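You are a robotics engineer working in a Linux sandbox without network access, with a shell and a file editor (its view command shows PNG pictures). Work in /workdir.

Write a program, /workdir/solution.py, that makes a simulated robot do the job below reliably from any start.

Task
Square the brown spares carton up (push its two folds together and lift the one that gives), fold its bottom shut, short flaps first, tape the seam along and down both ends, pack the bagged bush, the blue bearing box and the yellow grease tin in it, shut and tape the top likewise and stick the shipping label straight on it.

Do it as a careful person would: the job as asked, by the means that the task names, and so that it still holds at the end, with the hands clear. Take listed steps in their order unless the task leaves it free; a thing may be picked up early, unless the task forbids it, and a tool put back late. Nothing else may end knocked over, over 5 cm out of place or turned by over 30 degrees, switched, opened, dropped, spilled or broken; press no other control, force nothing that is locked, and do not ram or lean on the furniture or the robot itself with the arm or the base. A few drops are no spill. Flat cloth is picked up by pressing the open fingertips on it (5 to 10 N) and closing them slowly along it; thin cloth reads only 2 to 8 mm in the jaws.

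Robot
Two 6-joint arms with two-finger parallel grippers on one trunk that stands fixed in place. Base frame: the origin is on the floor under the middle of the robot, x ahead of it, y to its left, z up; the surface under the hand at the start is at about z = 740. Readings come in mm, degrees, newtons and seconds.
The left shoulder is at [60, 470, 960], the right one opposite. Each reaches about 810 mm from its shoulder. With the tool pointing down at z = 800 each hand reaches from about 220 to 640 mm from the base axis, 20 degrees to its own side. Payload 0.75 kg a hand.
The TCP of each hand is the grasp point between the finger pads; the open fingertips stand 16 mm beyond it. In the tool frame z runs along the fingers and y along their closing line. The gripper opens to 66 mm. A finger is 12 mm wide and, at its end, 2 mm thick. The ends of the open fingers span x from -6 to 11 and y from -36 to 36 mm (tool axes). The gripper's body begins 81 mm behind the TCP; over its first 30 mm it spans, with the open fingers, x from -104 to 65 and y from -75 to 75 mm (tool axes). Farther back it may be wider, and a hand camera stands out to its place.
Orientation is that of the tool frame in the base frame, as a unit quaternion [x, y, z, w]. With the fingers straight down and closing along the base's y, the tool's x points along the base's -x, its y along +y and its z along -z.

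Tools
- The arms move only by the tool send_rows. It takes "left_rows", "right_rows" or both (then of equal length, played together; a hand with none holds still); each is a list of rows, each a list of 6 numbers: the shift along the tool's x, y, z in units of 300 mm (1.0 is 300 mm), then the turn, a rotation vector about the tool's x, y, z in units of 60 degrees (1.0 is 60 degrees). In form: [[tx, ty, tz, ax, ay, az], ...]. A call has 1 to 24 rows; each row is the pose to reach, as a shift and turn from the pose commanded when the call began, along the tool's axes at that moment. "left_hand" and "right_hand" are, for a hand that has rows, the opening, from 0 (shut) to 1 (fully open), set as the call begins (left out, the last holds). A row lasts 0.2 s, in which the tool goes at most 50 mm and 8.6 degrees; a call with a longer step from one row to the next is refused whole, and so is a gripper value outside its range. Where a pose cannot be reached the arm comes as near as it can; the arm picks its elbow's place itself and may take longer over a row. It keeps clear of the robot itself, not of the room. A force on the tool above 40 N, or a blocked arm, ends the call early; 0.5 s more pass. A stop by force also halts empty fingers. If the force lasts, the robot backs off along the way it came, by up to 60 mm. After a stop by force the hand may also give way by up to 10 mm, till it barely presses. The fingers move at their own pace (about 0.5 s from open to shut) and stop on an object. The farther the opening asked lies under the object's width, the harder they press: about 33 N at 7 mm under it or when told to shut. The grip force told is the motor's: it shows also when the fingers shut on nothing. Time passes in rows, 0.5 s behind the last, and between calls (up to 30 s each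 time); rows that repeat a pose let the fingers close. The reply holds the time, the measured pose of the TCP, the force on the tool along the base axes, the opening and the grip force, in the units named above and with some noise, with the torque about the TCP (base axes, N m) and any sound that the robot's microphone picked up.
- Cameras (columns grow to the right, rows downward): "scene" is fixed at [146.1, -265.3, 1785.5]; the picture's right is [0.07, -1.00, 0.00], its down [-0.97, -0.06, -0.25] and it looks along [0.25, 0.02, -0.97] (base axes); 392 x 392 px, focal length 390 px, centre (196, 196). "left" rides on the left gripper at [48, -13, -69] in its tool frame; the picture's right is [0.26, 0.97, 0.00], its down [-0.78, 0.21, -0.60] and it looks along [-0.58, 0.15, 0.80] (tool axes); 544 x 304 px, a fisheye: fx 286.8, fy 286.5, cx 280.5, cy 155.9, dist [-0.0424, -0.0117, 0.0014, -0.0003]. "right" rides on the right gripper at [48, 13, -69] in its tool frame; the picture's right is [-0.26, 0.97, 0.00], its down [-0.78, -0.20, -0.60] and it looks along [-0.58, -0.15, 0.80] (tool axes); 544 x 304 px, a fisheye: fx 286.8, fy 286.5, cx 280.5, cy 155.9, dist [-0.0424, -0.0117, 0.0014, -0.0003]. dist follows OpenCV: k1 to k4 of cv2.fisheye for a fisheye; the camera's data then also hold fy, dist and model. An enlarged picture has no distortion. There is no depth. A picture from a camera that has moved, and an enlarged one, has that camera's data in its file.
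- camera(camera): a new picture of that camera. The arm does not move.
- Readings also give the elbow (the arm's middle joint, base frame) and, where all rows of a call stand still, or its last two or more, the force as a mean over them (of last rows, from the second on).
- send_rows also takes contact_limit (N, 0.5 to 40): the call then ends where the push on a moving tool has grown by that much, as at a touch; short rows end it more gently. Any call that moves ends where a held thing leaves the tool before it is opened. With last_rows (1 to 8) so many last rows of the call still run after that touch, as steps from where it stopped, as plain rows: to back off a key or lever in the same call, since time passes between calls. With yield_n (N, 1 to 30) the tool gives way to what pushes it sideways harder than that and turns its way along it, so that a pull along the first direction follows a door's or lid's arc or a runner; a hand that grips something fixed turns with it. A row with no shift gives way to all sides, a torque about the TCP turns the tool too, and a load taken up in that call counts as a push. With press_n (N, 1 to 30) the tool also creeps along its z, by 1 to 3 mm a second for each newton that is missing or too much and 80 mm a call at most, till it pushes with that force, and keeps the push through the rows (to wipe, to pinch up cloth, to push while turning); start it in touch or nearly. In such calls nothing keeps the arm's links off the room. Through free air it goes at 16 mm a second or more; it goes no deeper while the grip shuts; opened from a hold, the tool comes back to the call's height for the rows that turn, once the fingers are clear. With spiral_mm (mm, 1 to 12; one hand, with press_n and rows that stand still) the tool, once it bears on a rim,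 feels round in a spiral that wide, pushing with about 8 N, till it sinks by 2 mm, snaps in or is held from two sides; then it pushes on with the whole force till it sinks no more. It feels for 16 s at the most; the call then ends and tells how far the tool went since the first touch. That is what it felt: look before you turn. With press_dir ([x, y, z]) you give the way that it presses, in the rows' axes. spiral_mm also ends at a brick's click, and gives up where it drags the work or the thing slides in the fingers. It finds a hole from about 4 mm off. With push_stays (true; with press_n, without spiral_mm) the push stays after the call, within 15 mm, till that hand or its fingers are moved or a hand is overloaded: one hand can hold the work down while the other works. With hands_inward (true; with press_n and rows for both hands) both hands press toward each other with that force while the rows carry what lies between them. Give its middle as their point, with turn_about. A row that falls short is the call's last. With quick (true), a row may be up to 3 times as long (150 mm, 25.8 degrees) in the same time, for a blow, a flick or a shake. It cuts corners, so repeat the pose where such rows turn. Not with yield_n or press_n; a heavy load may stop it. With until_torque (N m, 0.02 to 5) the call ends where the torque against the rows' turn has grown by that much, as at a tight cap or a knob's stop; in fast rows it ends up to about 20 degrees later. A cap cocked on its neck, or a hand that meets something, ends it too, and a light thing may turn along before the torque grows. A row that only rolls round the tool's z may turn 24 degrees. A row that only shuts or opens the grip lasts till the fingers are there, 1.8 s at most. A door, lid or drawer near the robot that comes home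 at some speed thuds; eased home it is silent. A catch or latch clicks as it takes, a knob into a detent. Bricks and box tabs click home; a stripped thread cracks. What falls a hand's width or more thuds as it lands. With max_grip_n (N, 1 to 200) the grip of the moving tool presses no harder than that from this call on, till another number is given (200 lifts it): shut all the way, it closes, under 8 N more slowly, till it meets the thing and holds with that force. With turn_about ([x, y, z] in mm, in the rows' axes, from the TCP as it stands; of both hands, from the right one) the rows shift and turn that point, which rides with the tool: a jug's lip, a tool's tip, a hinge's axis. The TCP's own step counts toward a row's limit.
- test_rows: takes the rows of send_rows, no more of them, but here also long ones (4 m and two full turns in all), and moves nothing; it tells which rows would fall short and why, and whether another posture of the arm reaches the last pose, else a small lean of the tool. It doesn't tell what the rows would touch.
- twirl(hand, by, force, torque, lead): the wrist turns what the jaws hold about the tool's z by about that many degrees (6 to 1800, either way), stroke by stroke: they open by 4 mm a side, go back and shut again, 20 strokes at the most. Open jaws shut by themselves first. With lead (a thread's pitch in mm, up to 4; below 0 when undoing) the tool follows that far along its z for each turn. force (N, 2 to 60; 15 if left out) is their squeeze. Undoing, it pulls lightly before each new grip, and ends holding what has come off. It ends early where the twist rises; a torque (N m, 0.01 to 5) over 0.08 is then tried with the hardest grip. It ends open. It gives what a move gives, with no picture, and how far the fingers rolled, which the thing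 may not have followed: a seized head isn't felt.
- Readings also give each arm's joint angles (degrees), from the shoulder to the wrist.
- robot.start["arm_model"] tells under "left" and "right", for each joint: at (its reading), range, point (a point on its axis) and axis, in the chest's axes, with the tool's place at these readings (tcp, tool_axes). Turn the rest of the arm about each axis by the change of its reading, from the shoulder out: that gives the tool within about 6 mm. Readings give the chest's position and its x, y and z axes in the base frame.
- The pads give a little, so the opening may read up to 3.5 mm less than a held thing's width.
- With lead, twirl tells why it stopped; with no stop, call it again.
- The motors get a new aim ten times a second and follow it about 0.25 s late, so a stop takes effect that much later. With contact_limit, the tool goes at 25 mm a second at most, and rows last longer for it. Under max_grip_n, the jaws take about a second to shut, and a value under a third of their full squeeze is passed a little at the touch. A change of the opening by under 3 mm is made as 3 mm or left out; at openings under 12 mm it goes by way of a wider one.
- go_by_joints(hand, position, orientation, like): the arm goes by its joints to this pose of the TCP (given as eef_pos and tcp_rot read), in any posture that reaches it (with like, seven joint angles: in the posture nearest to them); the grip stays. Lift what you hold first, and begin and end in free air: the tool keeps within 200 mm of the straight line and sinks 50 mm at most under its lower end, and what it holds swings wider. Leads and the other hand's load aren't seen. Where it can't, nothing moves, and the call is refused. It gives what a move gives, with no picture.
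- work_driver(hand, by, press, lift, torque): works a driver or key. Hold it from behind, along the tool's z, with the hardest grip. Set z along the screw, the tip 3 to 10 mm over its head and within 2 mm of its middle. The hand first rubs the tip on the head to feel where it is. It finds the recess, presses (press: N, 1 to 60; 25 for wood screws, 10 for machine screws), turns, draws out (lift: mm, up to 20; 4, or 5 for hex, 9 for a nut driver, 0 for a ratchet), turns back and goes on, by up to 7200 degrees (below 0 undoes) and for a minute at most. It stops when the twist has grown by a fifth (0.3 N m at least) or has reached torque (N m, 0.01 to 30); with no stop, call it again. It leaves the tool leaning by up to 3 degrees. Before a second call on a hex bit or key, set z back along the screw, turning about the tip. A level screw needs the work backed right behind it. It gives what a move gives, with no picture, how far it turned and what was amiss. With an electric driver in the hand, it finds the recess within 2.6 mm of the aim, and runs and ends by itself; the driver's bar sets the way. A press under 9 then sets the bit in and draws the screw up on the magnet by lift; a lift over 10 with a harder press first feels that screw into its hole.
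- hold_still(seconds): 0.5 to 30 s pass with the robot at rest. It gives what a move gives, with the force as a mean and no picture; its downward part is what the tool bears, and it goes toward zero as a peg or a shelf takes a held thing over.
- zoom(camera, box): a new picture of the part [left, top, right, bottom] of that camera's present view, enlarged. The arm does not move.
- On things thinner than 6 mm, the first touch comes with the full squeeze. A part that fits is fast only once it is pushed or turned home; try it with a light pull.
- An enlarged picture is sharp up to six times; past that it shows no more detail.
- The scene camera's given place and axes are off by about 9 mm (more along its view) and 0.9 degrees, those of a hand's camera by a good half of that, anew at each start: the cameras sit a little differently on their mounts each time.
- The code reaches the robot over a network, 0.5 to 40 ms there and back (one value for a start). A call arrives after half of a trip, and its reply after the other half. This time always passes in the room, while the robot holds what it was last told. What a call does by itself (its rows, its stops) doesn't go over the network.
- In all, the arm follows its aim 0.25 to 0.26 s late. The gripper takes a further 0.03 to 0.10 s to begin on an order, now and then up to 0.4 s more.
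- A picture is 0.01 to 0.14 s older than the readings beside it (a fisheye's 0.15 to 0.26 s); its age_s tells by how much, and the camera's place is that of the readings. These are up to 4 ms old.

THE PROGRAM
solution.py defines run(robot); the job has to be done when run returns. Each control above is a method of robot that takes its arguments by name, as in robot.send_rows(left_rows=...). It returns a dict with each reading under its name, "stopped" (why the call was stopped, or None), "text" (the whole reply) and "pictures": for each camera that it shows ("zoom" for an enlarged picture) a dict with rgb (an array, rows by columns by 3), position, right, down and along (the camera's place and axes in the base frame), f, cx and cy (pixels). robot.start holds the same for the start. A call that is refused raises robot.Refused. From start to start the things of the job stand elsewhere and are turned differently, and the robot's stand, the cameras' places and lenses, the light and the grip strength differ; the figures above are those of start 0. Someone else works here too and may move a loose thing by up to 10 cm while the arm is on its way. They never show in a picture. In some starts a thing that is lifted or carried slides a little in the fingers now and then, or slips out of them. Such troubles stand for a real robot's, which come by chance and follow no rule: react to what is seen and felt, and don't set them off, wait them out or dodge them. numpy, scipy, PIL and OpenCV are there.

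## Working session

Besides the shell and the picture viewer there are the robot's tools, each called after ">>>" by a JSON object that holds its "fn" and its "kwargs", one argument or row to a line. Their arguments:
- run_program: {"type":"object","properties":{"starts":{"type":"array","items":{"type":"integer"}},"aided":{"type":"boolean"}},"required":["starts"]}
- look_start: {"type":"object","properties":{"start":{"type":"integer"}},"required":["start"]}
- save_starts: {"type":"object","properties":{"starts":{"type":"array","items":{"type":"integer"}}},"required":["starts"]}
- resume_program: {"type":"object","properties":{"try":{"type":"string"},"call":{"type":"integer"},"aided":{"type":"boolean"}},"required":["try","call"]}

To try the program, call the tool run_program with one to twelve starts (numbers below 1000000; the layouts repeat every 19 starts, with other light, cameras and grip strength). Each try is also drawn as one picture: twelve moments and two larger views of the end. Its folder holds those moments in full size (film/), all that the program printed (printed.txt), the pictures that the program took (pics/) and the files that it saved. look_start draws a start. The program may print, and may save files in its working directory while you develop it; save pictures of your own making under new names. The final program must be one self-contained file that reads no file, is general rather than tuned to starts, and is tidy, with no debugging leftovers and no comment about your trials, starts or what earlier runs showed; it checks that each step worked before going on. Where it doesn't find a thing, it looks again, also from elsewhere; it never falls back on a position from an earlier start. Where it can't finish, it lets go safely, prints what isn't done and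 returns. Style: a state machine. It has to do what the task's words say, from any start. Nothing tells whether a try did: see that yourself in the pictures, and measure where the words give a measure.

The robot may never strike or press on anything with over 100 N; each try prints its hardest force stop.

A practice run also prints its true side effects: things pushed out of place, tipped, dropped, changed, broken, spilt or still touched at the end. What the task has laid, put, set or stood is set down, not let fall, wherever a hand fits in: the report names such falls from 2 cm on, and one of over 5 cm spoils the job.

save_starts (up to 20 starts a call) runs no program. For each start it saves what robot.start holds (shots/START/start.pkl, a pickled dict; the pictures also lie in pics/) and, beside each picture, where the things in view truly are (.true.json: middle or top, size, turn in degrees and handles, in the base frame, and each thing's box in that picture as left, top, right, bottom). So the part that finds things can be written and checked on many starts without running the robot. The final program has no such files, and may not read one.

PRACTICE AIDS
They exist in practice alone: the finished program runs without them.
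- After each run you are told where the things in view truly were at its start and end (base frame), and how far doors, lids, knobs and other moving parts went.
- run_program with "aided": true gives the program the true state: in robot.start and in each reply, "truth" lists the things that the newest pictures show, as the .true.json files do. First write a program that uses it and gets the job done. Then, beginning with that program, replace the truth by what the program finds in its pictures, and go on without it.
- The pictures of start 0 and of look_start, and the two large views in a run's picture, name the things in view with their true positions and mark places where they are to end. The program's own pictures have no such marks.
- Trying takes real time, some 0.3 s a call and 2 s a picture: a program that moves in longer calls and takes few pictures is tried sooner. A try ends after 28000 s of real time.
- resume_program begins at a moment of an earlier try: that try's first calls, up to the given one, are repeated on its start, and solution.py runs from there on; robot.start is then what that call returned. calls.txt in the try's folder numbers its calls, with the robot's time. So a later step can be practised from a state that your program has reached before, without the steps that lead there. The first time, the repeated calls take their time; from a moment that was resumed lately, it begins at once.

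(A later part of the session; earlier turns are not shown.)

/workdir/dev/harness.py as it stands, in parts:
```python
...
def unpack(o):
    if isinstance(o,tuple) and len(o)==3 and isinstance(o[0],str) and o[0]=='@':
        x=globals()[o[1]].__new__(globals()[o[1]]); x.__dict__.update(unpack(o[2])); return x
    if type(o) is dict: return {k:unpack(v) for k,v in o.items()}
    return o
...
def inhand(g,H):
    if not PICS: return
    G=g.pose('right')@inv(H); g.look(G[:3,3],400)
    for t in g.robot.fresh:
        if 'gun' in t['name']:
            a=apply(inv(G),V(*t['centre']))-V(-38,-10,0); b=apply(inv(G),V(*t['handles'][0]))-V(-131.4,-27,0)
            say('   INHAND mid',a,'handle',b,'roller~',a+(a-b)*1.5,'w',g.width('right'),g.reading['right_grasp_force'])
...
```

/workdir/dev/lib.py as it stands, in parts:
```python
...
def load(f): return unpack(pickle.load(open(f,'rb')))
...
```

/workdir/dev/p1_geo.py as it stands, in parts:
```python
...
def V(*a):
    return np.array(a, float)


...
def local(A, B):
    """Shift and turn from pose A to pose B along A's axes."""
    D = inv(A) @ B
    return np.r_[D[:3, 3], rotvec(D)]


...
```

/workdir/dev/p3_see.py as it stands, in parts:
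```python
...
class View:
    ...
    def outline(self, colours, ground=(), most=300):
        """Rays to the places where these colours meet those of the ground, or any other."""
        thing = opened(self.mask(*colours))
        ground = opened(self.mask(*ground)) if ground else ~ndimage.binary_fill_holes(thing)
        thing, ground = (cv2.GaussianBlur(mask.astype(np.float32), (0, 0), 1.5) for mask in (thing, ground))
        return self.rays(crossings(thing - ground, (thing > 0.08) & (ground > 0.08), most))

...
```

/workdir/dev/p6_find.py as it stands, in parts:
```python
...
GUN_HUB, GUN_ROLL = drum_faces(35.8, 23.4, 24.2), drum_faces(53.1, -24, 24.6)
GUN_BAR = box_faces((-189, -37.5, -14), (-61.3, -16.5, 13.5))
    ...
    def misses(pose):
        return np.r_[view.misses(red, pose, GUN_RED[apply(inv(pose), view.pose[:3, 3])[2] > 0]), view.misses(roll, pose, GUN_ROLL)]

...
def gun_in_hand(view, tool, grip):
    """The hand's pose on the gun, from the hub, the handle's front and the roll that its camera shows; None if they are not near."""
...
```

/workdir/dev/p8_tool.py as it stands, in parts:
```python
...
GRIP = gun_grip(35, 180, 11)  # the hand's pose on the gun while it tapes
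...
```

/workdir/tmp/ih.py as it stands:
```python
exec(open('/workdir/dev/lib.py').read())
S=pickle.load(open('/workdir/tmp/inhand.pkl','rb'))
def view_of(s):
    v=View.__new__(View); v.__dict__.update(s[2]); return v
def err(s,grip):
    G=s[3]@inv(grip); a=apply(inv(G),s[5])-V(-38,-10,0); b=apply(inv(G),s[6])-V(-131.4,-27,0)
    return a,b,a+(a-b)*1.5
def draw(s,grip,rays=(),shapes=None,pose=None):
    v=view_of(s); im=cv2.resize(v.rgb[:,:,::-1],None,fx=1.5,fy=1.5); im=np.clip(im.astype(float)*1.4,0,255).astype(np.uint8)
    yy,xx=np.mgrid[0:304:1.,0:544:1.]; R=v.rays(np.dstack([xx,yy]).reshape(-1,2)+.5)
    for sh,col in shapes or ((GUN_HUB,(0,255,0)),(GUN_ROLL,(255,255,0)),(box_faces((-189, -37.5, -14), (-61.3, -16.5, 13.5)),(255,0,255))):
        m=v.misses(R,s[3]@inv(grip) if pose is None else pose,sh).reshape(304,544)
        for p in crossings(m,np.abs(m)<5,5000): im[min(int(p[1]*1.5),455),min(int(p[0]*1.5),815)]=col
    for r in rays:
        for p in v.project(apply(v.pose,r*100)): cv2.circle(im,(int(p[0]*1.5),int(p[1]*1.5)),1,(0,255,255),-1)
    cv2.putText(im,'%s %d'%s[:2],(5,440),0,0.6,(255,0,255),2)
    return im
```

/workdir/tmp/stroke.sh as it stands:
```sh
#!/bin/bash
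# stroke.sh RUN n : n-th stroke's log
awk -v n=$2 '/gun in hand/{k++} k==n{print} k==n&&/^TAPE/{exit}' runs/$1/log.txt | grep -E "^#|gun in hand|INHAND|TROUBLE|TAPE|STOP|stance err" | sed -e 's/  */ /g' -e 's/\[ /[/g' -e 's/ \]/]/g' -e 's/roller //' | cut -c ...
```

View /workdir/tmp/a.png

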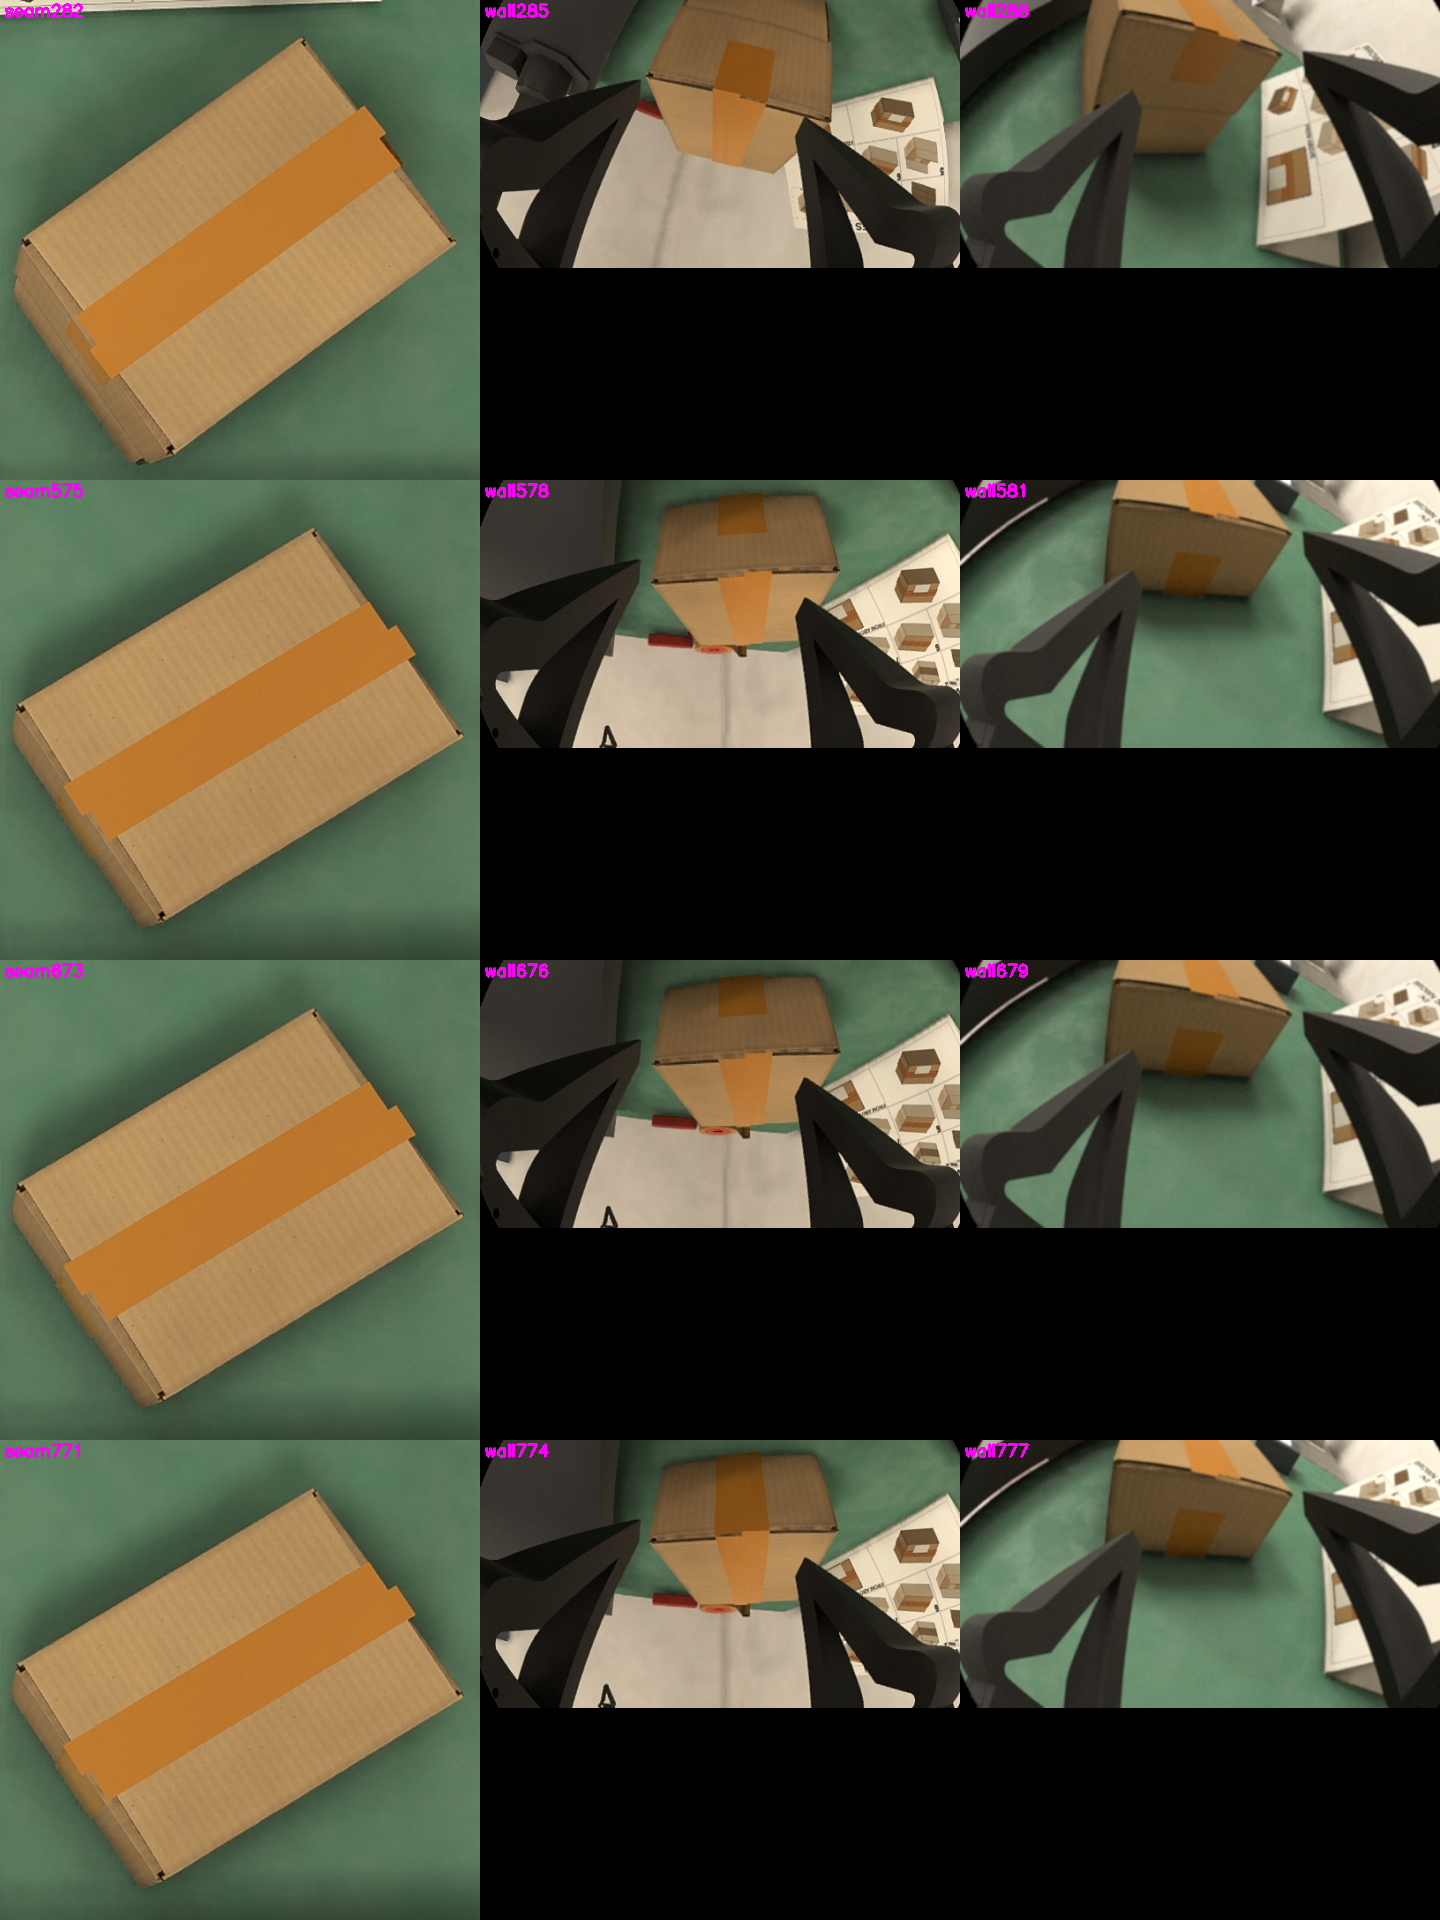

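```bash
cd /workdir && for a in "135 3" "135 4" "34 3" "34 4" "34 1" "1 2" "1 3"; do set -- $a; echo "--- $a"; tmp/stroke.sh 094_start$1 $2 | grep -E " (-50|59|63|67|71)\.\] \[-?[0-9.]*[1-9]|TAPE" | sed -e 's/^# [0-9]* //' -e 's/ L .*//' -e 's/ 0\.\]/]/' | tr '\n' ';' | fold -w 220; echo; done
```

```text
--- 135 3
[-135.7 -57. -50.] [5.] [1.3 -141.2 -56.6] w 21.9 felt 4.8;[-135.7 -57. -50.] [5.7] [1.1 -140.8 -56.1] w 21.9 felt 5.2;[-135.7 -40. -50.] [5.7] [-3.1 -136.9 -42.8] w 22.4 felt 6.4;[-135.7 -20. -50.] [5.7] [-3.4 -136.6 -2
4.2] w 22.4 felt 6.0;[-135.7 -4. -50.] [5.7] [-2.4 -136.2 -7.] w 22.4 felt 5.9;[127.7 -17. 59.] [-5.] [-3.2 129.8 -18.] w 22.4 felt 4.1;[127.7 -17. 59.] [-6.5] [-1.7 124.4 -17.7] w 23.0 felt 4.0;[127.7 -31. 59.] [-6.5] [
-1.9 121.7 -27.8] w 23.2 felt 4.0;[127.7 -45. 59.] [-6.5] [-1.7 121.9 -41.1] w 23.2 felt 4.5;[127.7 -57. 59.] [-6.5] [-2. 121.6 -51.7] w 23.2 felt 3.0;TAPE [100. 100. 9.1];
--- 135 4
[-135.7 -57. -50.] [5.] [1.5 -139.7 -54.2] w 21.9 felt 4.5;[-135.7 -57. -50.] [6.1] [1.1 -139.6 -54.5] w 21.9 felt 5.0;[-135.7 -40. -50.] [6.1] [-2.4 -136.4 -42.1] w 22.4 felt 5.8;[-135.7 -20. -50.] [6.1] [-4. -135.1 -23
.] w 22.4 felt 5.5;[-135.7 -4. -50.] [6.1] [-1.5 -134.7 -4.6] w 22.4 felt 5.1;[127.7 -17. 63.] [-5.] [-3.3 126.2 -18.] w 22.7 felt 3.6;[127.7 -31. 63.] [-5.] [-2.5 125.9 -25.] w 22.7 felt 3.1;[127.7 -45. 63.] [-5.] [-3.8
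 123.3 -39.5] w 23.0 felt 3.6;[127.7 -57. 63.] [-5.] [-2.9 123. -51.6] w 23.0 felt 3.9;TAPE [100. 100. 100.];
--- 34 3
[-135.7 -57. -50.] [5.] [-1.5 -132.6 -56.3] w 21.9 felt 3.2;[-135.7 -57. -50.] [7.5] [-1.7 -132.1 -55.6] w 21.9 felt 5.5;[-135.7 -40. -50.] [7.5] [-4.1 -126. -40.7] w 22.7 felt 5.0;[-135.7 -20. -50.] [7.5] [-3.3 -125. -1
8.4] w 22.7 felt 5.0;[-135.7 -4. -50.] [7.5] [-2.7 -125.2 -2.] w 22.7 felt 3.7;[135.6 -17. 59.] [-5.] [-0.9 129.2 -16.6] w 23.0 felt 2.7;[135.6 -31. 59.] [-5.] [-0.7 127.8 -27.4] w 23.0 felt 2.0;[135.6 -45. 59.] [-5.] [-
0.4 128. -39.] w 23.0 felt 1.5;[130.6 -45. 59.] [-5.] [-1.8 124.3 -46.2] w 23.2 felt 3.2;[130.6 -57. 59.] [-5.] [-1.3 123.8 -53.4] w 23.2 felt 2.0;[125.6 -57. 59.] [-5.] [-2.7 124.3 -58.9] w 23.2 felt 5.2;TAPE [100. 0. 1
8.2];
--- 34 4
[-135.7 -57. -50.] [5.] [-2.4 -132.7 -56.6] w 21.9 felt 3.7;[-135.7 -57. -50.] [7.1] [-1.7 -131.5 -55.3] w 21.9 felt 4.8;[-135.7 -57. -50.] [7.8] [-1.2 -131.5 -54.9] w 22.1 felt 5.2;[-135.7 -40. -50.] [7.8] [-4.3 -124.1 
-40.2] w 23.0 felt 5.4;[-135.7 -20. -50.] [7.8] [-3.6 -123.5 -17.6] w 23.0 felt 3.5;[-135.7 -4. -50.] [7.8] [-3.4 -123.2 -2.3] w 23.0 felt 3.3;[135. -17. 59.] [-5.] [-0.7 130.8 -17.8] w 22.7 felt 2.0;[130. -17. 59.] [-5.
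] [-2.6 126.3 -17.3] w 23.2 felt 3.1;[130. -31. 59.] [-5.] [-0.8 126. -26.1] w 23.2 felt 2.5;[130. -45. 59.] [-5.] [-0.4 126. -39.7] w 23.2 felt 3.1;[130. -57. 59.] [-5.] [-0.5 126.1 -52.9] w 23.2 felt 3.8;TAPE [100. 100
. 27.3];
--- 34 1
[-135.7 -57. -50.] [5.] [-0.1 -131.3 -55.4] w 21.9 felt 3.5;[-135.7 -57. -50.] [7.3] [0.3 -130. -53.] w 21.9 felt 5.0;[-135.7 -40. -50.] [7.3] [-0.3 -126.1 -36.5] w 22.4 felt 4.1;[-135.7 -40. -50.] [8.8] [-0.1 -126.1 -34
.4] w 22.7 felt 5.4;[-135.7 -20. -50.] [8.8] [-0.3 -121.4 -15.8] w 23.2 felt 4.6;[-135.7 -4. -50.] [8.8] [-0.8 -120.9 1.6] w 23.2 felt 4.4;[136.6 -17. 67.] [-5.] [-0.2 138.3 -16.9] w 21.9 felt 2.1;[136.6 -17. 67.] [-7.5]
 [0.9 134.1 -16.1] w 22.4 felt 3.6;[136.6 -17. 67.] [-9.7] [1. 130.2 -15.2] w 23.0 felt 3.1;[136.6 -31. 67.] [-9.7] [1.3 126.4 -19.5] w 23.2 felt 3.2;[136.6 -45. 67.] [-9.7] [1. 125.8 -36.6] w 23.2 felt 4.2;[136.6 -57. 6
7.] [-9.7] [2.3 125.2 -48.] w 23.2 felt 4.0;TAPE [100. 100. 100.];
--- 1 2
[-135.7 -57. -50.] [5.] [0.2 -137.8 -54.4] w 22.0 felt 3.4;[-135.7 -57. -50.] [7.4] [0.5 -136.7 -53.7] w 22.0 felt 4.9;[-135.7 -57. -50.] [8.] [0.6 -134.8 -53.7] w 22.4 felt 5.3;[-135.7 -40. -50.] [8.] [-2.8 -130.3 -39.2
] w 23.1 felt 5.5;[-135.7 -20. -50.] [8.] [-3.1 -127.6 -18.2] w 23.4 felt 5.6;[-135.7 -4. -50.] [8.] [-2. -127.9 -0.8] w 23.4 felt 4.9;[130.1 -17. 59.] [-5.] [-1.1 129.5 -18.7] w 22.8 felt 3.6;[130.1 -31. 59.] [-5.] [-1.
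8 127.5 -27.9] w 22.8 felt 3.2;[130.1 -45. 59.] [-5.] [-1. 128. -41.1] w 22.8 felt 2.9;[130.1 -57. 59.] [-5.] [-0.8 127. -52.5] w 22.8 felt 3.1;TAPE [100. 0. 100.];
--- 1 3
[-135.7 -57. -50.] [5.] [-0.3 -137.7 -56.6] w 22.0 felt 4.1;[-135.7 -57. -50.] [6.6] [0.2 -136.8 -56.] w 22.0 felt 4.6;[-135.7 -57. -50.] [7.6] [-0.6 -136.4 -56.] w 22.0 felt 5.5;[-135.7 -40. -50.] [7.6] [-3.2 -130.9 -41
.9] w 22.8 felt 6.2;[-135.7 -20. -50.] [7.6] [-5.3 -127.4 -19.9] w 23.1 felt 5.2;[-135.7 -4. -50.] [7.6] [-3.6 -127.7 -2.2] w 23.1 felt 4.9;[129.6 -17. 59.] [-5.] [-2.8 129.3 -18.8] w 22.4 felt 3.1;[129.6 -17. 59.] [-7.5
] [-1.6 121.3 -16.2] w 23.4 felt 3.4;[129.6 -31. 59.] [-7.5] [-0.9 120.6 -24.] w 23.4 felt 3.2;[129.6 -45. 59.] [-7.5] [-0.3 120.5 -39.] w 23.4 felt 3.3;[129.6 -57. 59.] [-7.5] [-0.5 120.5 -50.3] w 23.4 felt 3.7;TAPE [10
0. 100. 100.];
```

```bash
cd /workdir && grep -n "def check_stance" -A14 dev/harness.py | cut -c1-260; cat > tmp/t3.py <<'E'
import re,glob,numpy as np
num=lambda s:[float(x) for x in re.findall(r'-?\d+\.?\d*',s)]
rows=[]
for f in sorted(glob.glob('runs/07[4-9]_*/log.txt')+glob.glob('runs/09[14]_start*/log.txt')):
    cur=None; se=None; k=0
    for l in open(f):
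        if 'stance err' in l and cur is None: se=num(l)
        if 'gun in hand' in l: cur=dict(piv=num(l)[7],R=[],L=[],T=[],se=se,ih=None); k+=1
        if cur is None: continue
        if 'INHAND' in l: cur['ih']=num(l)
        m=re.match(r'# \d+ \[\s*(\S+)\s+(\S+)\s+(\S+?)\s*\] \[\s*(\S+)\s+(\S+?)\s*\] roller \[\s*(\S+)\s+(\S+)\s+(\S+?)\s*\] w (\S+) felt (\S+)',l)
        if m:
            y,z,lean,fy,fz,rx,ry,rz,w,felt=map(float,m.groups())
            if fy>=5 and felt>2 and z<-10: cur['R'].append((rx,felt,z))
            if fy<=-5 and felt>1: cur['L'].append((rx,felt,z,-fy,lean))
            if fz<0: cur['T'].append((rx,rz))
        if l.startswith('TAPE'):
            t=num(l); c=cur; cur=None
            if not c['ih'] or not c['R']: continue
            off=-c['ih'][8]+c['se'][0]
            last=lambda a:np.array(list({e[2]:e for e in a}.values()))
            s='%-13s %d piv %5.1f ih %5.1f se %4.1f | R x %5.1f f %.1f %3d'%(f.split('/')[1],k,c['piv'],-c['ih'][8],c['se'][0],off+last(c['R'])[:,0].mean(),last(c['R'])[:,1].min(),t[2])
            if c['T']: s+=' | T %5.1f %3d'%(off+np.mean([e[0] for e in c['T'][1:]] or [0]),t[0])
            if c['L']: a=last(c['L']); s+=' | L x %5.1f f %.1f/%.1f p %.1f l%d %3d'%(off+a[:,0].mean(),a[:,1].min(),a[:,1].mean(),a[:,3].mean(),a[0,4],t[1])
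            rows.append((off+last(c['R'])[:,0].mean(),s))
for _,s in sorted(rows): print(s)
E
python3 tmp/t3.py
```

```text
72:def check_stance(job):
73-    g=job.rig; t={t['name']:t for t in g.robot.fresh}.get('brown spares carton')
74-    if t:
75-        S=level(*t['centre'][:2],TABLE,t['yaw']+90)@shift(86.85*(1 if job.top>150 else -1))
76-        say('   stance err',local(S,job.stance)[[0,1,5]]); tr(g)
77-def check_item(job,name):
78-    t={t['name']:t for t in job.rig.robot.fresh}.get(name); P=job.items[name]
79-    say('   ITEM',name[:6],P[:2,3].round(),*(['err',P[:2,3]-t['centre'][:2],round(wrap(heading(P)-t['yaw'],90))*(name==BOX),'z',t['foot_top_z'],'tilt',t['tilt']] if t else []))
80-def check_gun(job):
81-    t={t['name']:t for t in job.rig.robot.fresh}.get('red tape gun')
82-    if t and not lies_flat(job.gun): return say('   GUN fallen',job.gun[:2,3].round(),round(heading(job.gun)),job.gun[2,:3],'true tilt',t['tilt'],'handle err',apply(job.gun,V(-131.4,-27,0))-t['handles'][0])
83-    say('   GUN',job.gun[:2,3].round(),round(heading(job.gun)),*(['err',local(level(*t['centre'],t['yaw'])@shift(38,10),job.gun)[[0,1,5]]] if t else []))
84-def swung(g):
85-    if not PICS: return
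86-    P=g.pose('right'); g.look(P[:3,3]-100*Z,500); t={t['name']:t for t in g.robot.fresh}.get('red tape gun')
094_start135  1 piv   7.4 ih -13.7 se -6.0 | R x -20.9 f 5.4   0 | T -25.0   6 | L x -16.5 f 3.8/3.8 p 12.0 l63   0
094_start34   2 piv  12.7 ih  -8.5 se -3.2 | R x -15.4 f 4.5   9 | T -11.5 100 | L x -13.2 f 2.8/3.4 p 5.0 l59   0
094_start135  3 piv   7.1 ih  -9.8 se -0.1 | R x -11.7 f 5.2   9 | T  -9.7 100 | L x -11.7 f 3.0/3.9 p 6.5 l59 100
094_start34   4 piv  12.5 ih  -5.7 se -2.9 | R x -11.6 f 3.5  27 | T  -8.7 100 | L x  -9.7 f 2.5/3.1 p 5.0 l59 100
091_start26   3 piv   5.1 ih  -4.5 se -2.8 | R x -10.2 f 5.4 100 | T  -7.7 100
075_start22   3 piv   2.3 ih  -8.0 se  1.1 | R x  -8.3 f 6.5 100 | T  -6.9 100 | L x -11.1 f 5.0/5.2 p 5.0 l67 100
094_start34   1 piv   9.7 ih  -4.8 se -3.3 | R x  -8.1 f 4.6 100 | T -10.5 100 | L x  -6.7 f 3.1/3.6 p 9.7 l67 100
075_start30   1 piv   0.4 ih   1.9 se -6.1 | R x  -7.9 f 5.0 100 | T  -4.8 100 | L x  -4.1 f 4.1/4.7 p 6.5 l71 100
094_start34   3 piv  10.4 ih  -1.5 se -2.9 | R x  -7.4 f 5.0  18 | T  -5.0 100 | L x  -5.9 f 2.0/3.3 p 5.0 l59   0
094_start1    1 piv   7.2 ih  -2.2 se -3.2 | R x  -7.4 f 4.8 100 | T  -5.3 100 | L x  -7.3 f 3.0/3.7 p 5.0 l67 100
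091_start135  1 piv  14.4 ih  -0.3 se -4.7 | R x  -7.1 f 5.1 100 | T  -5.2 100
075_start22   1 piv   7.7 ih  -5.4 se  0.9 | R x  -6.5 f 5.7 100 | T  -6.6 100 | L x  -5.5 f 5.2/5.3 p 6.7 l71 100
094_start135  2 piv   4.1 ih  -3.5 se -1.1 | R x  -6.3 f 5.2 100 | T  -5.8 100 | L x  -5.4 f 3.6/3.9 p 8.7 l63 100
094_start8    1 piv   0.6 ih  -4.9 se  0.6 | R x  -6.1 f 5.0 100 | T  -4.7 100 | L x  -5.6 f 3.4/3.8 p 7.4 l71 100
094_start37   1 piv   0.0 ih  -5.5 se  0.8 | R x  -6.1 f 5.2 100 | T  -5.3 100 | L x  -6.0 f 4.3/4.4 p 5.9 l71 100
091_start29   1 piv   1.1 ih   1.5 se -3.2 | R x  -5.9 f 5.1 100 | T  -5.7 100 | L x  -6.3 f 5.5/5.9 p 5.9 l71 100
094_start1    3 piv   6.1 ih  -0.4 se -2.4 | R x  -5.8 f 5.2 100 | T  -3.0 100 | L x  -3.6 f 3.2/3.4 p 7.5 l59 100
075_start32   1 piv   3.0 ih   3.4 se -6.2 | R x  -5.6 f 6.4 100 | T  -4.6 100 | L x  -5.2 f 4.1/4.7 p 6.4 l71 100
094_start8    3 piv   2.2 ih  -4.2 se -1.3 | R x  -5.6 f 5.1 100 | T  -5.7 100 | L x  -9.7 f 2.8/3.0 p 5.0 l63 100
094_start8    2 piv   2.3 ih  -2.6 se -1.5 | R x  -5.5 f 4.9 100
091_start30   1 piv   1.4 ih   1.7 se -5.7 | R x  -5.3 f 5.1 100 | T  -5.9 100 | L x  -6.1 f 4.3/4.9 p 6.5 l71 100
091_start26   1 piv   0.6 ih   1.5 se -4.8 | R x  -5.3 f 5.0 100 | T  -5.5 100 | L x  -4.8 f 5.0/5.3 p 5.8 l71 100
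075_start37   1 piv   1.6 ih  -4.2 se  1.2 | R x  -5.0 f 5.5 100 | T  -3.5 100 | L x  -5.4 f 3.3/4.3 p 5.0 l71 100
075_start36   2 piv   3.8 ih  -9.5 se  4.5 | R x  -4.8 f 4.9 100 | T  -5.3 100
091_start30   2 piv   1.2 ih   2.5 se -5.4 | R x  -4.7 f 5.3 100 | T  -4.1 100 | L x  -6.2 f 4.2/4.4 p 6.9 l67 100
075_start20   1 piv  -0.2 ih   0.5 se -3.2 | R x  -4.2 f 5.0 100 | T  -2.6 100 | L x  -5.2 f 5.0/5.4 p 5.7 l71 100
091_start26   4 piv   3.1 ih   0.6 se -2.7 | R x  -3.6 f 6.3 100 | T  -3.6 100 | L x  -5.5 f 3.0/3.0 p 7.5 l67   0
094_start31   1 piv  -1.4 ih   2.7 se -4.5 | R x  -3.5 f 5.0 100 | T  -1.7 100 | L x  -4.7 f 4.3/5.0 p 9.4 l71 100
091_start37   1 piv   5.5 ih  -3.2 se  1.6 | R x  -3.3 f 4.9 100 | T  -2.2 100 | L x  -5.0 f 4.4/4.5 p 5.0 l71 100
075_start32   2 piv   7.0 ih   6.2 se -7.1 | R x  -3.2 f 6.4 100 | T  -2.0 100 | L x  -5.9 f 1.4/1.4 p 5.0 l63   0
094_start26   1 piv  -0.8 ih   2.1 se -3.9 | R x  -3.1 f 5.2 100 | T  -2.6 100 | L x  -3.9 f 5.2/5.6 p 6.8 l71 100
091_start130  2 piv   0.8 ih   2.8 se -3.8 | R x  -3.0 f 6.0 100 | T  -1.9  91 | L x  -7.0 f 4.3/4.7 p 6.2 l63 100
075_start32   3 piv   0.7 ih   5.9 se -6.9 | R x  -2.7 f 5.5 100 | T  -2.0 100 | L x  -5.2 f 3.4/3.7 p 5.0 l63 100
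075_start20   2 piv   0.3 ih   0.8 se -1.2 | R x  -2.3 f 5.5  90 | T  -0.0 100 | L x  -4.3 f 4.9/5.6 p 5.0 l63 100
091_start130  1 piv   1.6 ih   1.2 se -2.2 | R x  -2.3 f 5.4 100 | T  -1.7  89 | L x  -4.8 f 4.2/5.2 p 8.8 l71 100
094_start1    2 piv   6.9 ih   2.2 se -2.7 | R x  -2.3 f 5.3 100 | T  -0.6 100 | L x  -1.7 f 2.9/3.2 p 5.0 l59   0
094_start26   2 piv  -1.4 ih   3.5 se -3.1 | R x  -1.7 f 6.2 100
094_start29   4 piv  -1.1 ih   4.2 se -4.3 | R x  -1.5 f 6.5 100
075_start36   3 piv   1.7 ih  -4.1 se  4.7 | R x  -1.5 f 6.1 100 | T  -0.2 100
091_start135  2 piv  13.2 ih   2.6 se -1.6 | R x  -1.1 f 4.9 100 | T   0.6 100
094_start26   3 piv  -0.8 ih   3.5 se -3.2 | R x  -1.0 f 5.6 100 | T  -0.1 100 | L x  -2.1 f 5.0/5.1 p 6.2 l67 100
094_start37   2 piv  -0.1 ih  -2.7 se  3.0 | R x  -0.1 f 5.8  90 | T  -0.2 100 | L x  -3.4 f 3.6/3.9 p 5.0 l63 100
091_start135  3 piv  13.6 ih   1.0 se  1.0 | R x  -0.1 f 4.9 100 | T   1.2 100
075_start36   4 piv   0.6 ih  -3.0 se  4.7 | R x  -0.0 f 6.0 100 | T   0.2 100 | L x  -3.8 f 5.0/5.3 p 5.6 l67 100
074_start8    1 piv  11.7 ih   3.1 se -0.1 | R x   0.2 f 4.3 100 | T   1.7 100 | L x   0.8 f 3.9/4.2 p 5.0 l71 100
075_start29   2 piv   0.6 ih   3.7 se -2.8 | R x   0.2 f 5.6 100 | T   0.0 100 | L x  -0.8 f 5.0/5.2 p 8.3 l71 100
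091_start26   2 piv   1.4 ih   5.3 se -2.6 | R x   0.3 f 5.1 100 | T   1.5 100 | L x  -0.5 f 2.5/2.5 p 7.5 l63   0
094_start29   3 piv  -2.0 ih   6.6 se -4.3 | R x   0.4 f 5.3 100
075_start36   1 piv   1.8 ih  -4.3 se  5.0 | R x   0.6 f 5.0 100 | T   0.3 100 | L x  -4.5 f 4.5/5.4 p 5.8 l67 100
094_start29   5 piv  -2.2 ih   7.5 se -4.2 | R x   0.7 f 6.6 100
075_start21   2 piv   0.5 ih   3.5 se -1.7 | R x   1.0 f 6.2 100 | T   2.3 100 | L x  -3.2 f 5.0/5.4 p 6.7 l59 100
075_start21   1 piv   0.0 ih   2.9 se  1.7 | R x   1.2 f 5.6 100 | T   4.8 100 | L x   2.6 f 5.0/5.5 p 5.6 l63 100
075_start29   1 piv  -0.2 ih   3.6 se -2.5 | R x   1.4 f 5.2   0 | T   0.5   0
094_start135  4 piv   0.9 ih   3.5 se -0.3 | R x   1.4 f 5.0 100 | T   2.4 100 | L x   0.1 f 3.1/3.6 p 5.0 l63 100
094_start29   1 piv  -1.6 ih   5.6 se -3.1 | R x   1.6 f 5.0   0 | T   2.6   3
094_start29   2 piv  -2.1 ih   6.2 se -2.7 | R x   1.7 f 5.6 100 | T   2.3 100 | L x   1.9 f 5.0/5.2 p 7.8 l71 100
091_start135  4 piv  11.9 ih   7.6 se  0.5 | R x   6.3 f 5.0 100 | T   7.7 100 | L x   6.4 f 3.7/4.2 p 7.0 l63 100
075_start31   1 piv   5.8 ih   7.5 se -0.9 | R x   7.1 f 5.0 100 | T   6.6 100 | L x   3.8 f 3.7/4.7 p 9.4 l71 100
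```

```bash
cd /workdir && cat > tmp/ih_add.py <<'E'
exec(open('/workdir/dev/lib.py').read())
import re
S=pickle.load(open('/workdir/tmp/inhand.pkl','rb')); print(len(S),[type(x).__name__ for x in S[0]],S[0][:2],S[0][4])
have={(s[0],s[1]) for s in S}
for f in sorted(glob.glob('runs/%s_start*/log.txt'%sys.argv[1])):
    d=os.path.dirname(f); run=d.split('/')[1]; L=open(f).read()
    for m in re.finditer(r'== tape #(\d+)',L):
        n=int(m.group(1))
        try: r=[x for x in (f'{d}/v{n+k}r.pkl' for k in (1,2,3)) if os.path.exists(x)][0]; z=[x for x in (f'{d}/v{n+k}z.pkl' for k in (2,3,4)) if os.path.exists(x)][0]
        except IndexError: continue
        v=load(r); t={t['name']:t for t in load(z).truth}.get('red tape gun')
        job=unpack(pickle.load(open(f'{d}/ck_{n}_tape.pkl','rb'))[1]); arm=job.rig.arm['right']; arm.read=v.joints
        if t and (run,n) not in have: S.append((run,n,{k:x for k,x in v.__dict__.items()},arm.pose,None,V(*t['centre']),V(*t['handles'][0])))
pickle.dump(S,open('/workdir/tmp/inhand.pkl','wb')); print(len(S))
E
cp tmp/inhand.pkl tmp/inhand0.pkl; python3 tmp/ih_add.py 094 && cat > tmp/t4.py <<'E'
exec(open('/workdir/tmp/ih.py').read())
ims=[]
for s in S:
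    if s[0] in('094_start135','094_start34'):
        v=view_of(s); g=gun_in_hand(v,s[3],GRIP); print(s[:2],local(GRIP,g),err(s,g)[2])
        if len(ims)<6 and (s[0]=='094_start135' or s[1]>500):
            outlines=((v.outline(['red'],most=3000),GUN_HUB,100),(v.outline(['red'],['tape','card'],3000),GUN_BAR,40),(v.outline(['tape','card'],['mat','pale'],3000),GUN_ROLL,100))
            parts=[r[np.abs(v.misses(r,s[3]@inv(GRIP),sh))<45][:m] for r,sh,m in outlines]
            ims.append(draw(s,g,parts))
cv2.imwrite('tmp/a.png',np.vstack([np.hstack(ims[i:i+2]) for i in (0,2,4)]))
E
python3 tmp/t4.py
```

```text
61 ['str', 'int', 'dict', 'ndarray', 'ndarray', 'ndarray', 'ndarray', 'dict'] ('s/070_start0', 184) [ 0.8  3.9 -3.7  0.   0.3 -0.1]
86
('094_start135', 242) [-0.   0.8  3.8 -0.6  7.4  0.4] [ 1.8 -0.4 13.7]
('094_start135', 358) [ 1.3  1.1  0.1 -0.3  4.1  0.3] [ 2.1 -0.6  3.5]
('094_start135', 632) [ 1.2 -0.7  4.4 -0.1  7.1  0.2] [ 2.4 -0.3  9.8]
('094_start135', 734) [ 0.7 -1.9 -0.9  0.2  0.9  0.9] [ 2.7 -0.  -3.5]
('094_start34', 226) [-0.7  0.   1.1  0.8  9.7  0.6] [3.5 5.5 4.8]
('094_start34', 520) [ 1.5  0.8  3.2  0.2 12.7 -0.2] [1.9 6.6 8.5]
('094_start34', 618) [ 0.3 -0.1  0.5  0.6 10.4  0.1] [1.7 5.2 1.5]
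('094_start34', 716) [ 1.   0.   1.4  0.3 12.5 -0. ] [2.1 6.  5.7]
```

View /workdir/tmp/a.png

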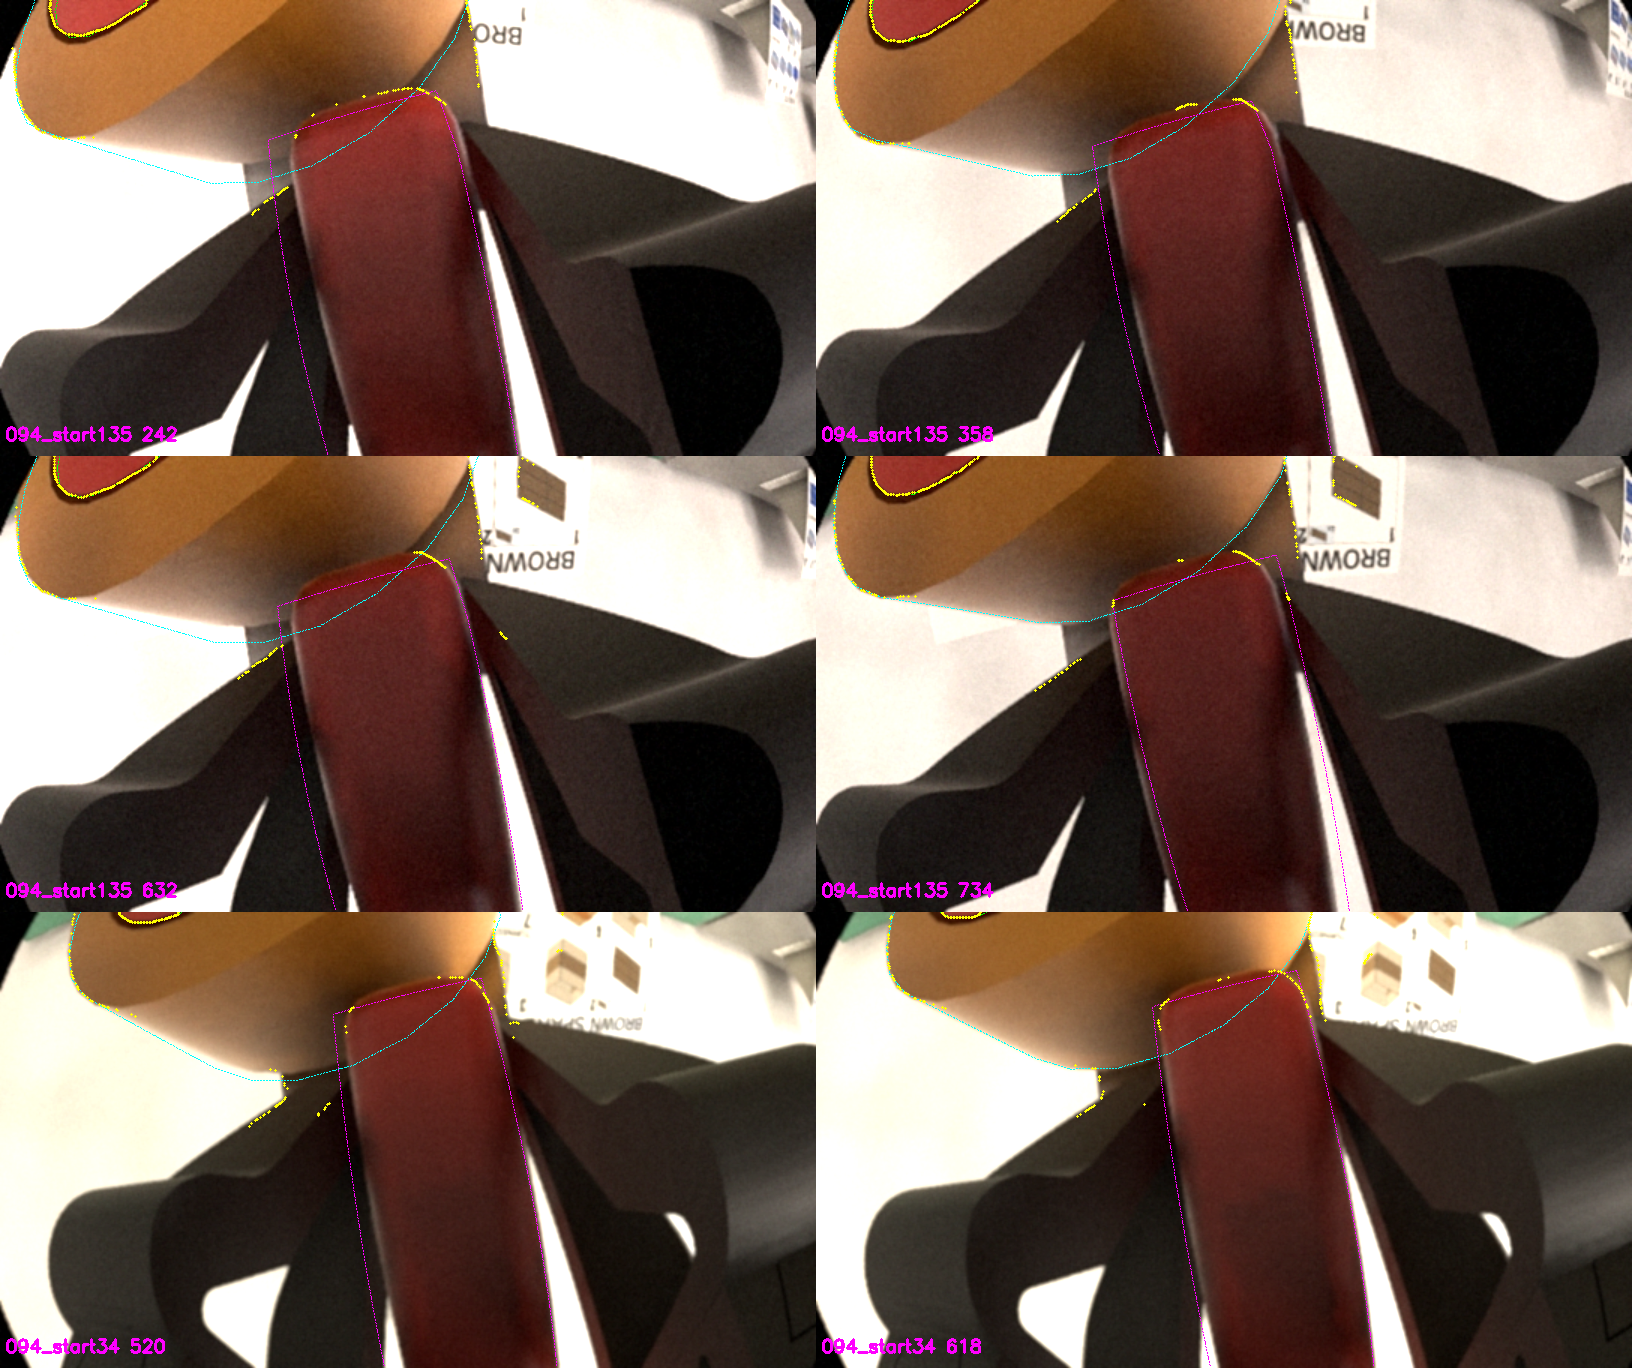

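```bash
cd /workdir && cat > tmp/ih_add.py <<'E'
exec(open('/workdir/dev/lib.py').read())
import re
S=[]
for f in sorted(glob.glob('runs/0[789][0-9]_start*/log.txt')):
    d=os.path.dirname(f); run=d.split('/')[1]; L=open(f).read()
    for m in re.finditer(r'== tape #(\d+)',L):
        n=int(m.group(1))
        try: r=[x for x in (f'{d}/v{n+k}r.pkl' for k in (1,2,3)) if os.path.exists(x)][0]; z=[x for x in (f'{d}/v{n+k}z.pkl' for k in (2,3,4)) if os.path.exists(x)][0]
        except IndexError: continue
        try: job=unpack(pickle.load(open(f'{d}/ck_{n}_tape.pkl','rb'))[1])
        except Exception: continue
        v=load(r); zz=load(z); T={t['name']:t for t in zz.truth}; t=T.get('red tape gun'); c=T.get('brown spares carton')
        arm=job.rig.arm['right']; arm.read=v.joints
        se=re.findall(r'stance err \[\s*(\S+)',L[:m.start()])
        if t and se: S.append((run,n,r,arm.pose,z,V(*t['centre']),V(*t['handles'][0]),job.stance,float(se[-1]),job.top))
pickle.dump(S,open('/workdir/tmp/inhand2.pkl','wb')); print(len(S))
seen=set(); ims=[]
for s in S[::-1]:
    k=s[0].split('_')[1]
    if k in seen: continue
    seen.add(k); im=cv2.resize(load(s[4]).rgb[:,:,::-1],(300,300)); cv2.putText(im,k,(3,14),0,0.5,(255,0,255),2); ims.append(im)
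ims=(ims+[ims[0]*0]*18)[:18]
cv2.imwrite('tmp/a.png',np.vstack([np.hstack(ims[i:i+6]) for i in range(0,18,6)]))
E
python3 tmp/ih_add.py; cat dev/p3_see.py | sed -n 1,130p
```

```text
84

# ---------------------------------------------------------------- pictures

LENS = {hand: facing(V(47.8, 12.8 * s, -69.4), V(-0.578, -0.153 * s, 0.802), V(-0.775, -0.206 * s, -0.597))
        for hand, s in SIGN.items()}
SIGHT = {hand: unit(LENS[hand][:3, 2] + V(0.25, 0, 0.1)) for hand in HANDS}  # where the fingers hide least
WIDE_SIGHT = {hand: unit(LENS[hand][:3, 2] + V(0.12, 0, 0.05)) for hand in HANDS}  # with more of the picture all round


def remount(on_tool, mount):
    return shift(*(on_tool[:3, 3] + mount[:3])) @ turn(*mount[3:]) @ shift(*-on_tool[:3, 3]) @ on_tool


def opened(mask, size=3):
    return cv2.morphologyEx(mask.astype(np.uint8), cv2.MORPH_OPEN, np.ones((size, size), np.uint8)) > 0


def grown(mask, size):
    return cv2.dilate(mask.astype(np.uint8), np.ones((size, size), np.uint8)) > 0


def crossings(score, where, most):
    """Some of the sub-pixel places at which the score changes its sign."""
    found = []
    for axis in (0, 1):
        after = np.roll(score, -1, axis)
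        hit = where & (score * after < 0)
        hit[-1, :] = hit[:, -1] = False
        y, x = np.nonzero(hit)
        t = score[hit] / (score[hit] - after[hit])
        found.append(np.c_[x + t * axis, y + t * (1 - axis)] + 0.5)
    return np.random.default_rng(0).permutation(np.vstack(found))[:most]


def tint(rgb):
    """Factors for red, green and blue that make the green mat in this picture grey."""
    image = cv2.blur(rgb.astype(np.float32), (3, 3)).reshape(-1, 3) + 2
    red, _, blue = np.log(image / image[:, 1:2]).T
    mat = (red < -0.17) & (red > -0.55) & (blue < -0.05) & (blue > -0.45) & (image[:, 1] > 45)
    return np.exp(-V(np.median(red[mat]), 0, np.median(blue[mat]))) if mat.sum() > 500 else V(1.38, 1, 1.23)


# least and most red, least and most blue (as logs of their ratio to green), least brightness; all against the mat
COLOURS = {'mat': (-0.16, 0.13, -0.2, 0.16, 0.25), 'card': (0.4, 0.78, -0.4, 0.0, 0.3), 'tape': (0.56, 0.98, -1.9, -0.4, 0.25),
           'red': (1.0, 3, -0.4, 0.5, 0.1), 'yellow': (0.2, 0.56, -4, -0.35, 1.0), 'blue': (-1.5, 0.2, 0.42, 2, 0.2),
           'pale': (0.16, 0.45, 0.04, 0.33, 0.8), 'white': (0.16, 0.45, 0.0, 0.33, 1.2)}


class View:
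    """A picture with its camera."""

    def __init__(self, data, balance=1.0):
        self.rgb, self.balance = data['rgb'], balance
        self.pose = shift(*data['position'])
        self.pose[:3, :3] = Rotation.from_matrix(np.column_stack([data[k] for k in ('right', 'down', 'along')])).as_matrix()
        self.f = V(data['f'], data.get('fy', data['f']))
        self.centre = V(data['cx'], data['cy'])
        self.dist = data.get('dist')

    def bend(self, angle):
        return 1 + sum(k * angle ** (2 * i + 2) for i, k in enumerate(self.dist))

    def project(self, points):
        p = apply(inv(self.pose), points)
        r = norm(p[..., :2], axis=-1, keepdims=True) + 1e-9
        angle = np.minimum(np.arctan2(r, p[..., 2:]), 1.4)
        return self.centre + self.f * p[..., :2] / r * (np.tan(angle) if self.dist is None else angle * self.bend(angle))

    def rays(self, pixels):
        """Unit directions of pixels in the camera's own axes."""
        xy = (np.asarray(pixels, float) - self.centre) / self.f
        r = norm(xy, axis=-1, keepdims=True) + 1e-9
        angle = np.arctan(r)
        if self.dist is not None:
            for _ in range(9):
                angle = r / self.bend(np.minimum(angle, 1.4))
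        return np.concatenate([xy / r * np.sin(angle), np.cos(angle)], -1)

    @cached_property
    def image(self):
        return (cv2.GaussianBlur(self.rgb.astype(np.float32), (0, 0), 0.7) + 2) * self.balance

    @cached_property
    def masks(self):
        level = self.image[..., 1]
        red, blue = np.log(self.image[..., 0] / level), np.log(self.image[..., 2] / level)
        hues = {name: (red > c[0]) & (red < c[1]) & (blue > c[2]) & (blue < c[3]) for name, c in COLOURS.items()}
        table = (hues['mat'] | hues['card']) & (level > 30)
        usual = np.median(level[table]) if table.mean() > 0.03 else 110
        masks = {name: hue & (level > COLOURS[name][4] * usual) for name, hue in hues.items()}
        return dict(masks, bright=(level > 0.6 * usual) & ~masks['mat'] & ~masks['card'])

    def mask(self, *colours):
        return np.any([self.masks[name] for name in colours], axis=0)

    def sample(self, values, points):
        """The values of the pixels in which the points appear."""
        u = (self.project(points) - 0.5).reshape(-1, 2)
        return ndimage.map_coordinates(values.astype(np.float32), u.T[::-1], order=1).reshape(np.shape(points)[:-1])

    def at(self, points, *colours):
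        """How much the picture has these colours where the points appear; without colours, whether they appear."""
        return self.sample(self.mask(*colours) if colours else self.rgb.max(2) > 3, points)

    def outline(self, colours, ground=(), most=300):
        """Rays to the places where these colours meet those of the ground, or any other."""
        thing = opened(self.mask(*colours))
        ground = opened(self.mask(*ground)) if ground else ~ndimage.binary_fill_holes(thing)
        thing, ground = (cv2.GaussianBlur(mask.astype(np.float32), (0, 0), 1.5) for mask in (thing, ground))
        return self.rays(crossings(thing - ground, (thing > 0.08) & (ground > 0.08), most))

    def card_outline(self, most=400):
        """Rays to the places where card meets the mat."""
        near = grown(opened(self.mask('card')), 7) & grown(opened(self.mask('mat')), 7)
        return self.rays(crossings(self.image[..., 0] - 1.33 * self.image[..., 1], near, most))

    def misses(self, rays, pose, quads):
        """Pixels by which each ray misses the outline of the quads at this pose."""
        return outside(rays, apply(inv(self.pose) @ pose, quads)) * self.f[0]


def grid(frame, length, width, step):
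    """Points in rows and columns on the frame's xy plane."""
    x, y = np.mgrid[-length / 2:length / 2 + 1e-6:step, -width / 2:width / 2 + 1e-6:step]
    return apply(frame, np.dstack([x, y, 0 * x]))


def patches(mask):
    """The mask's connected parts, the largest first."""
    labels, count = ndimage.label(mask)
```

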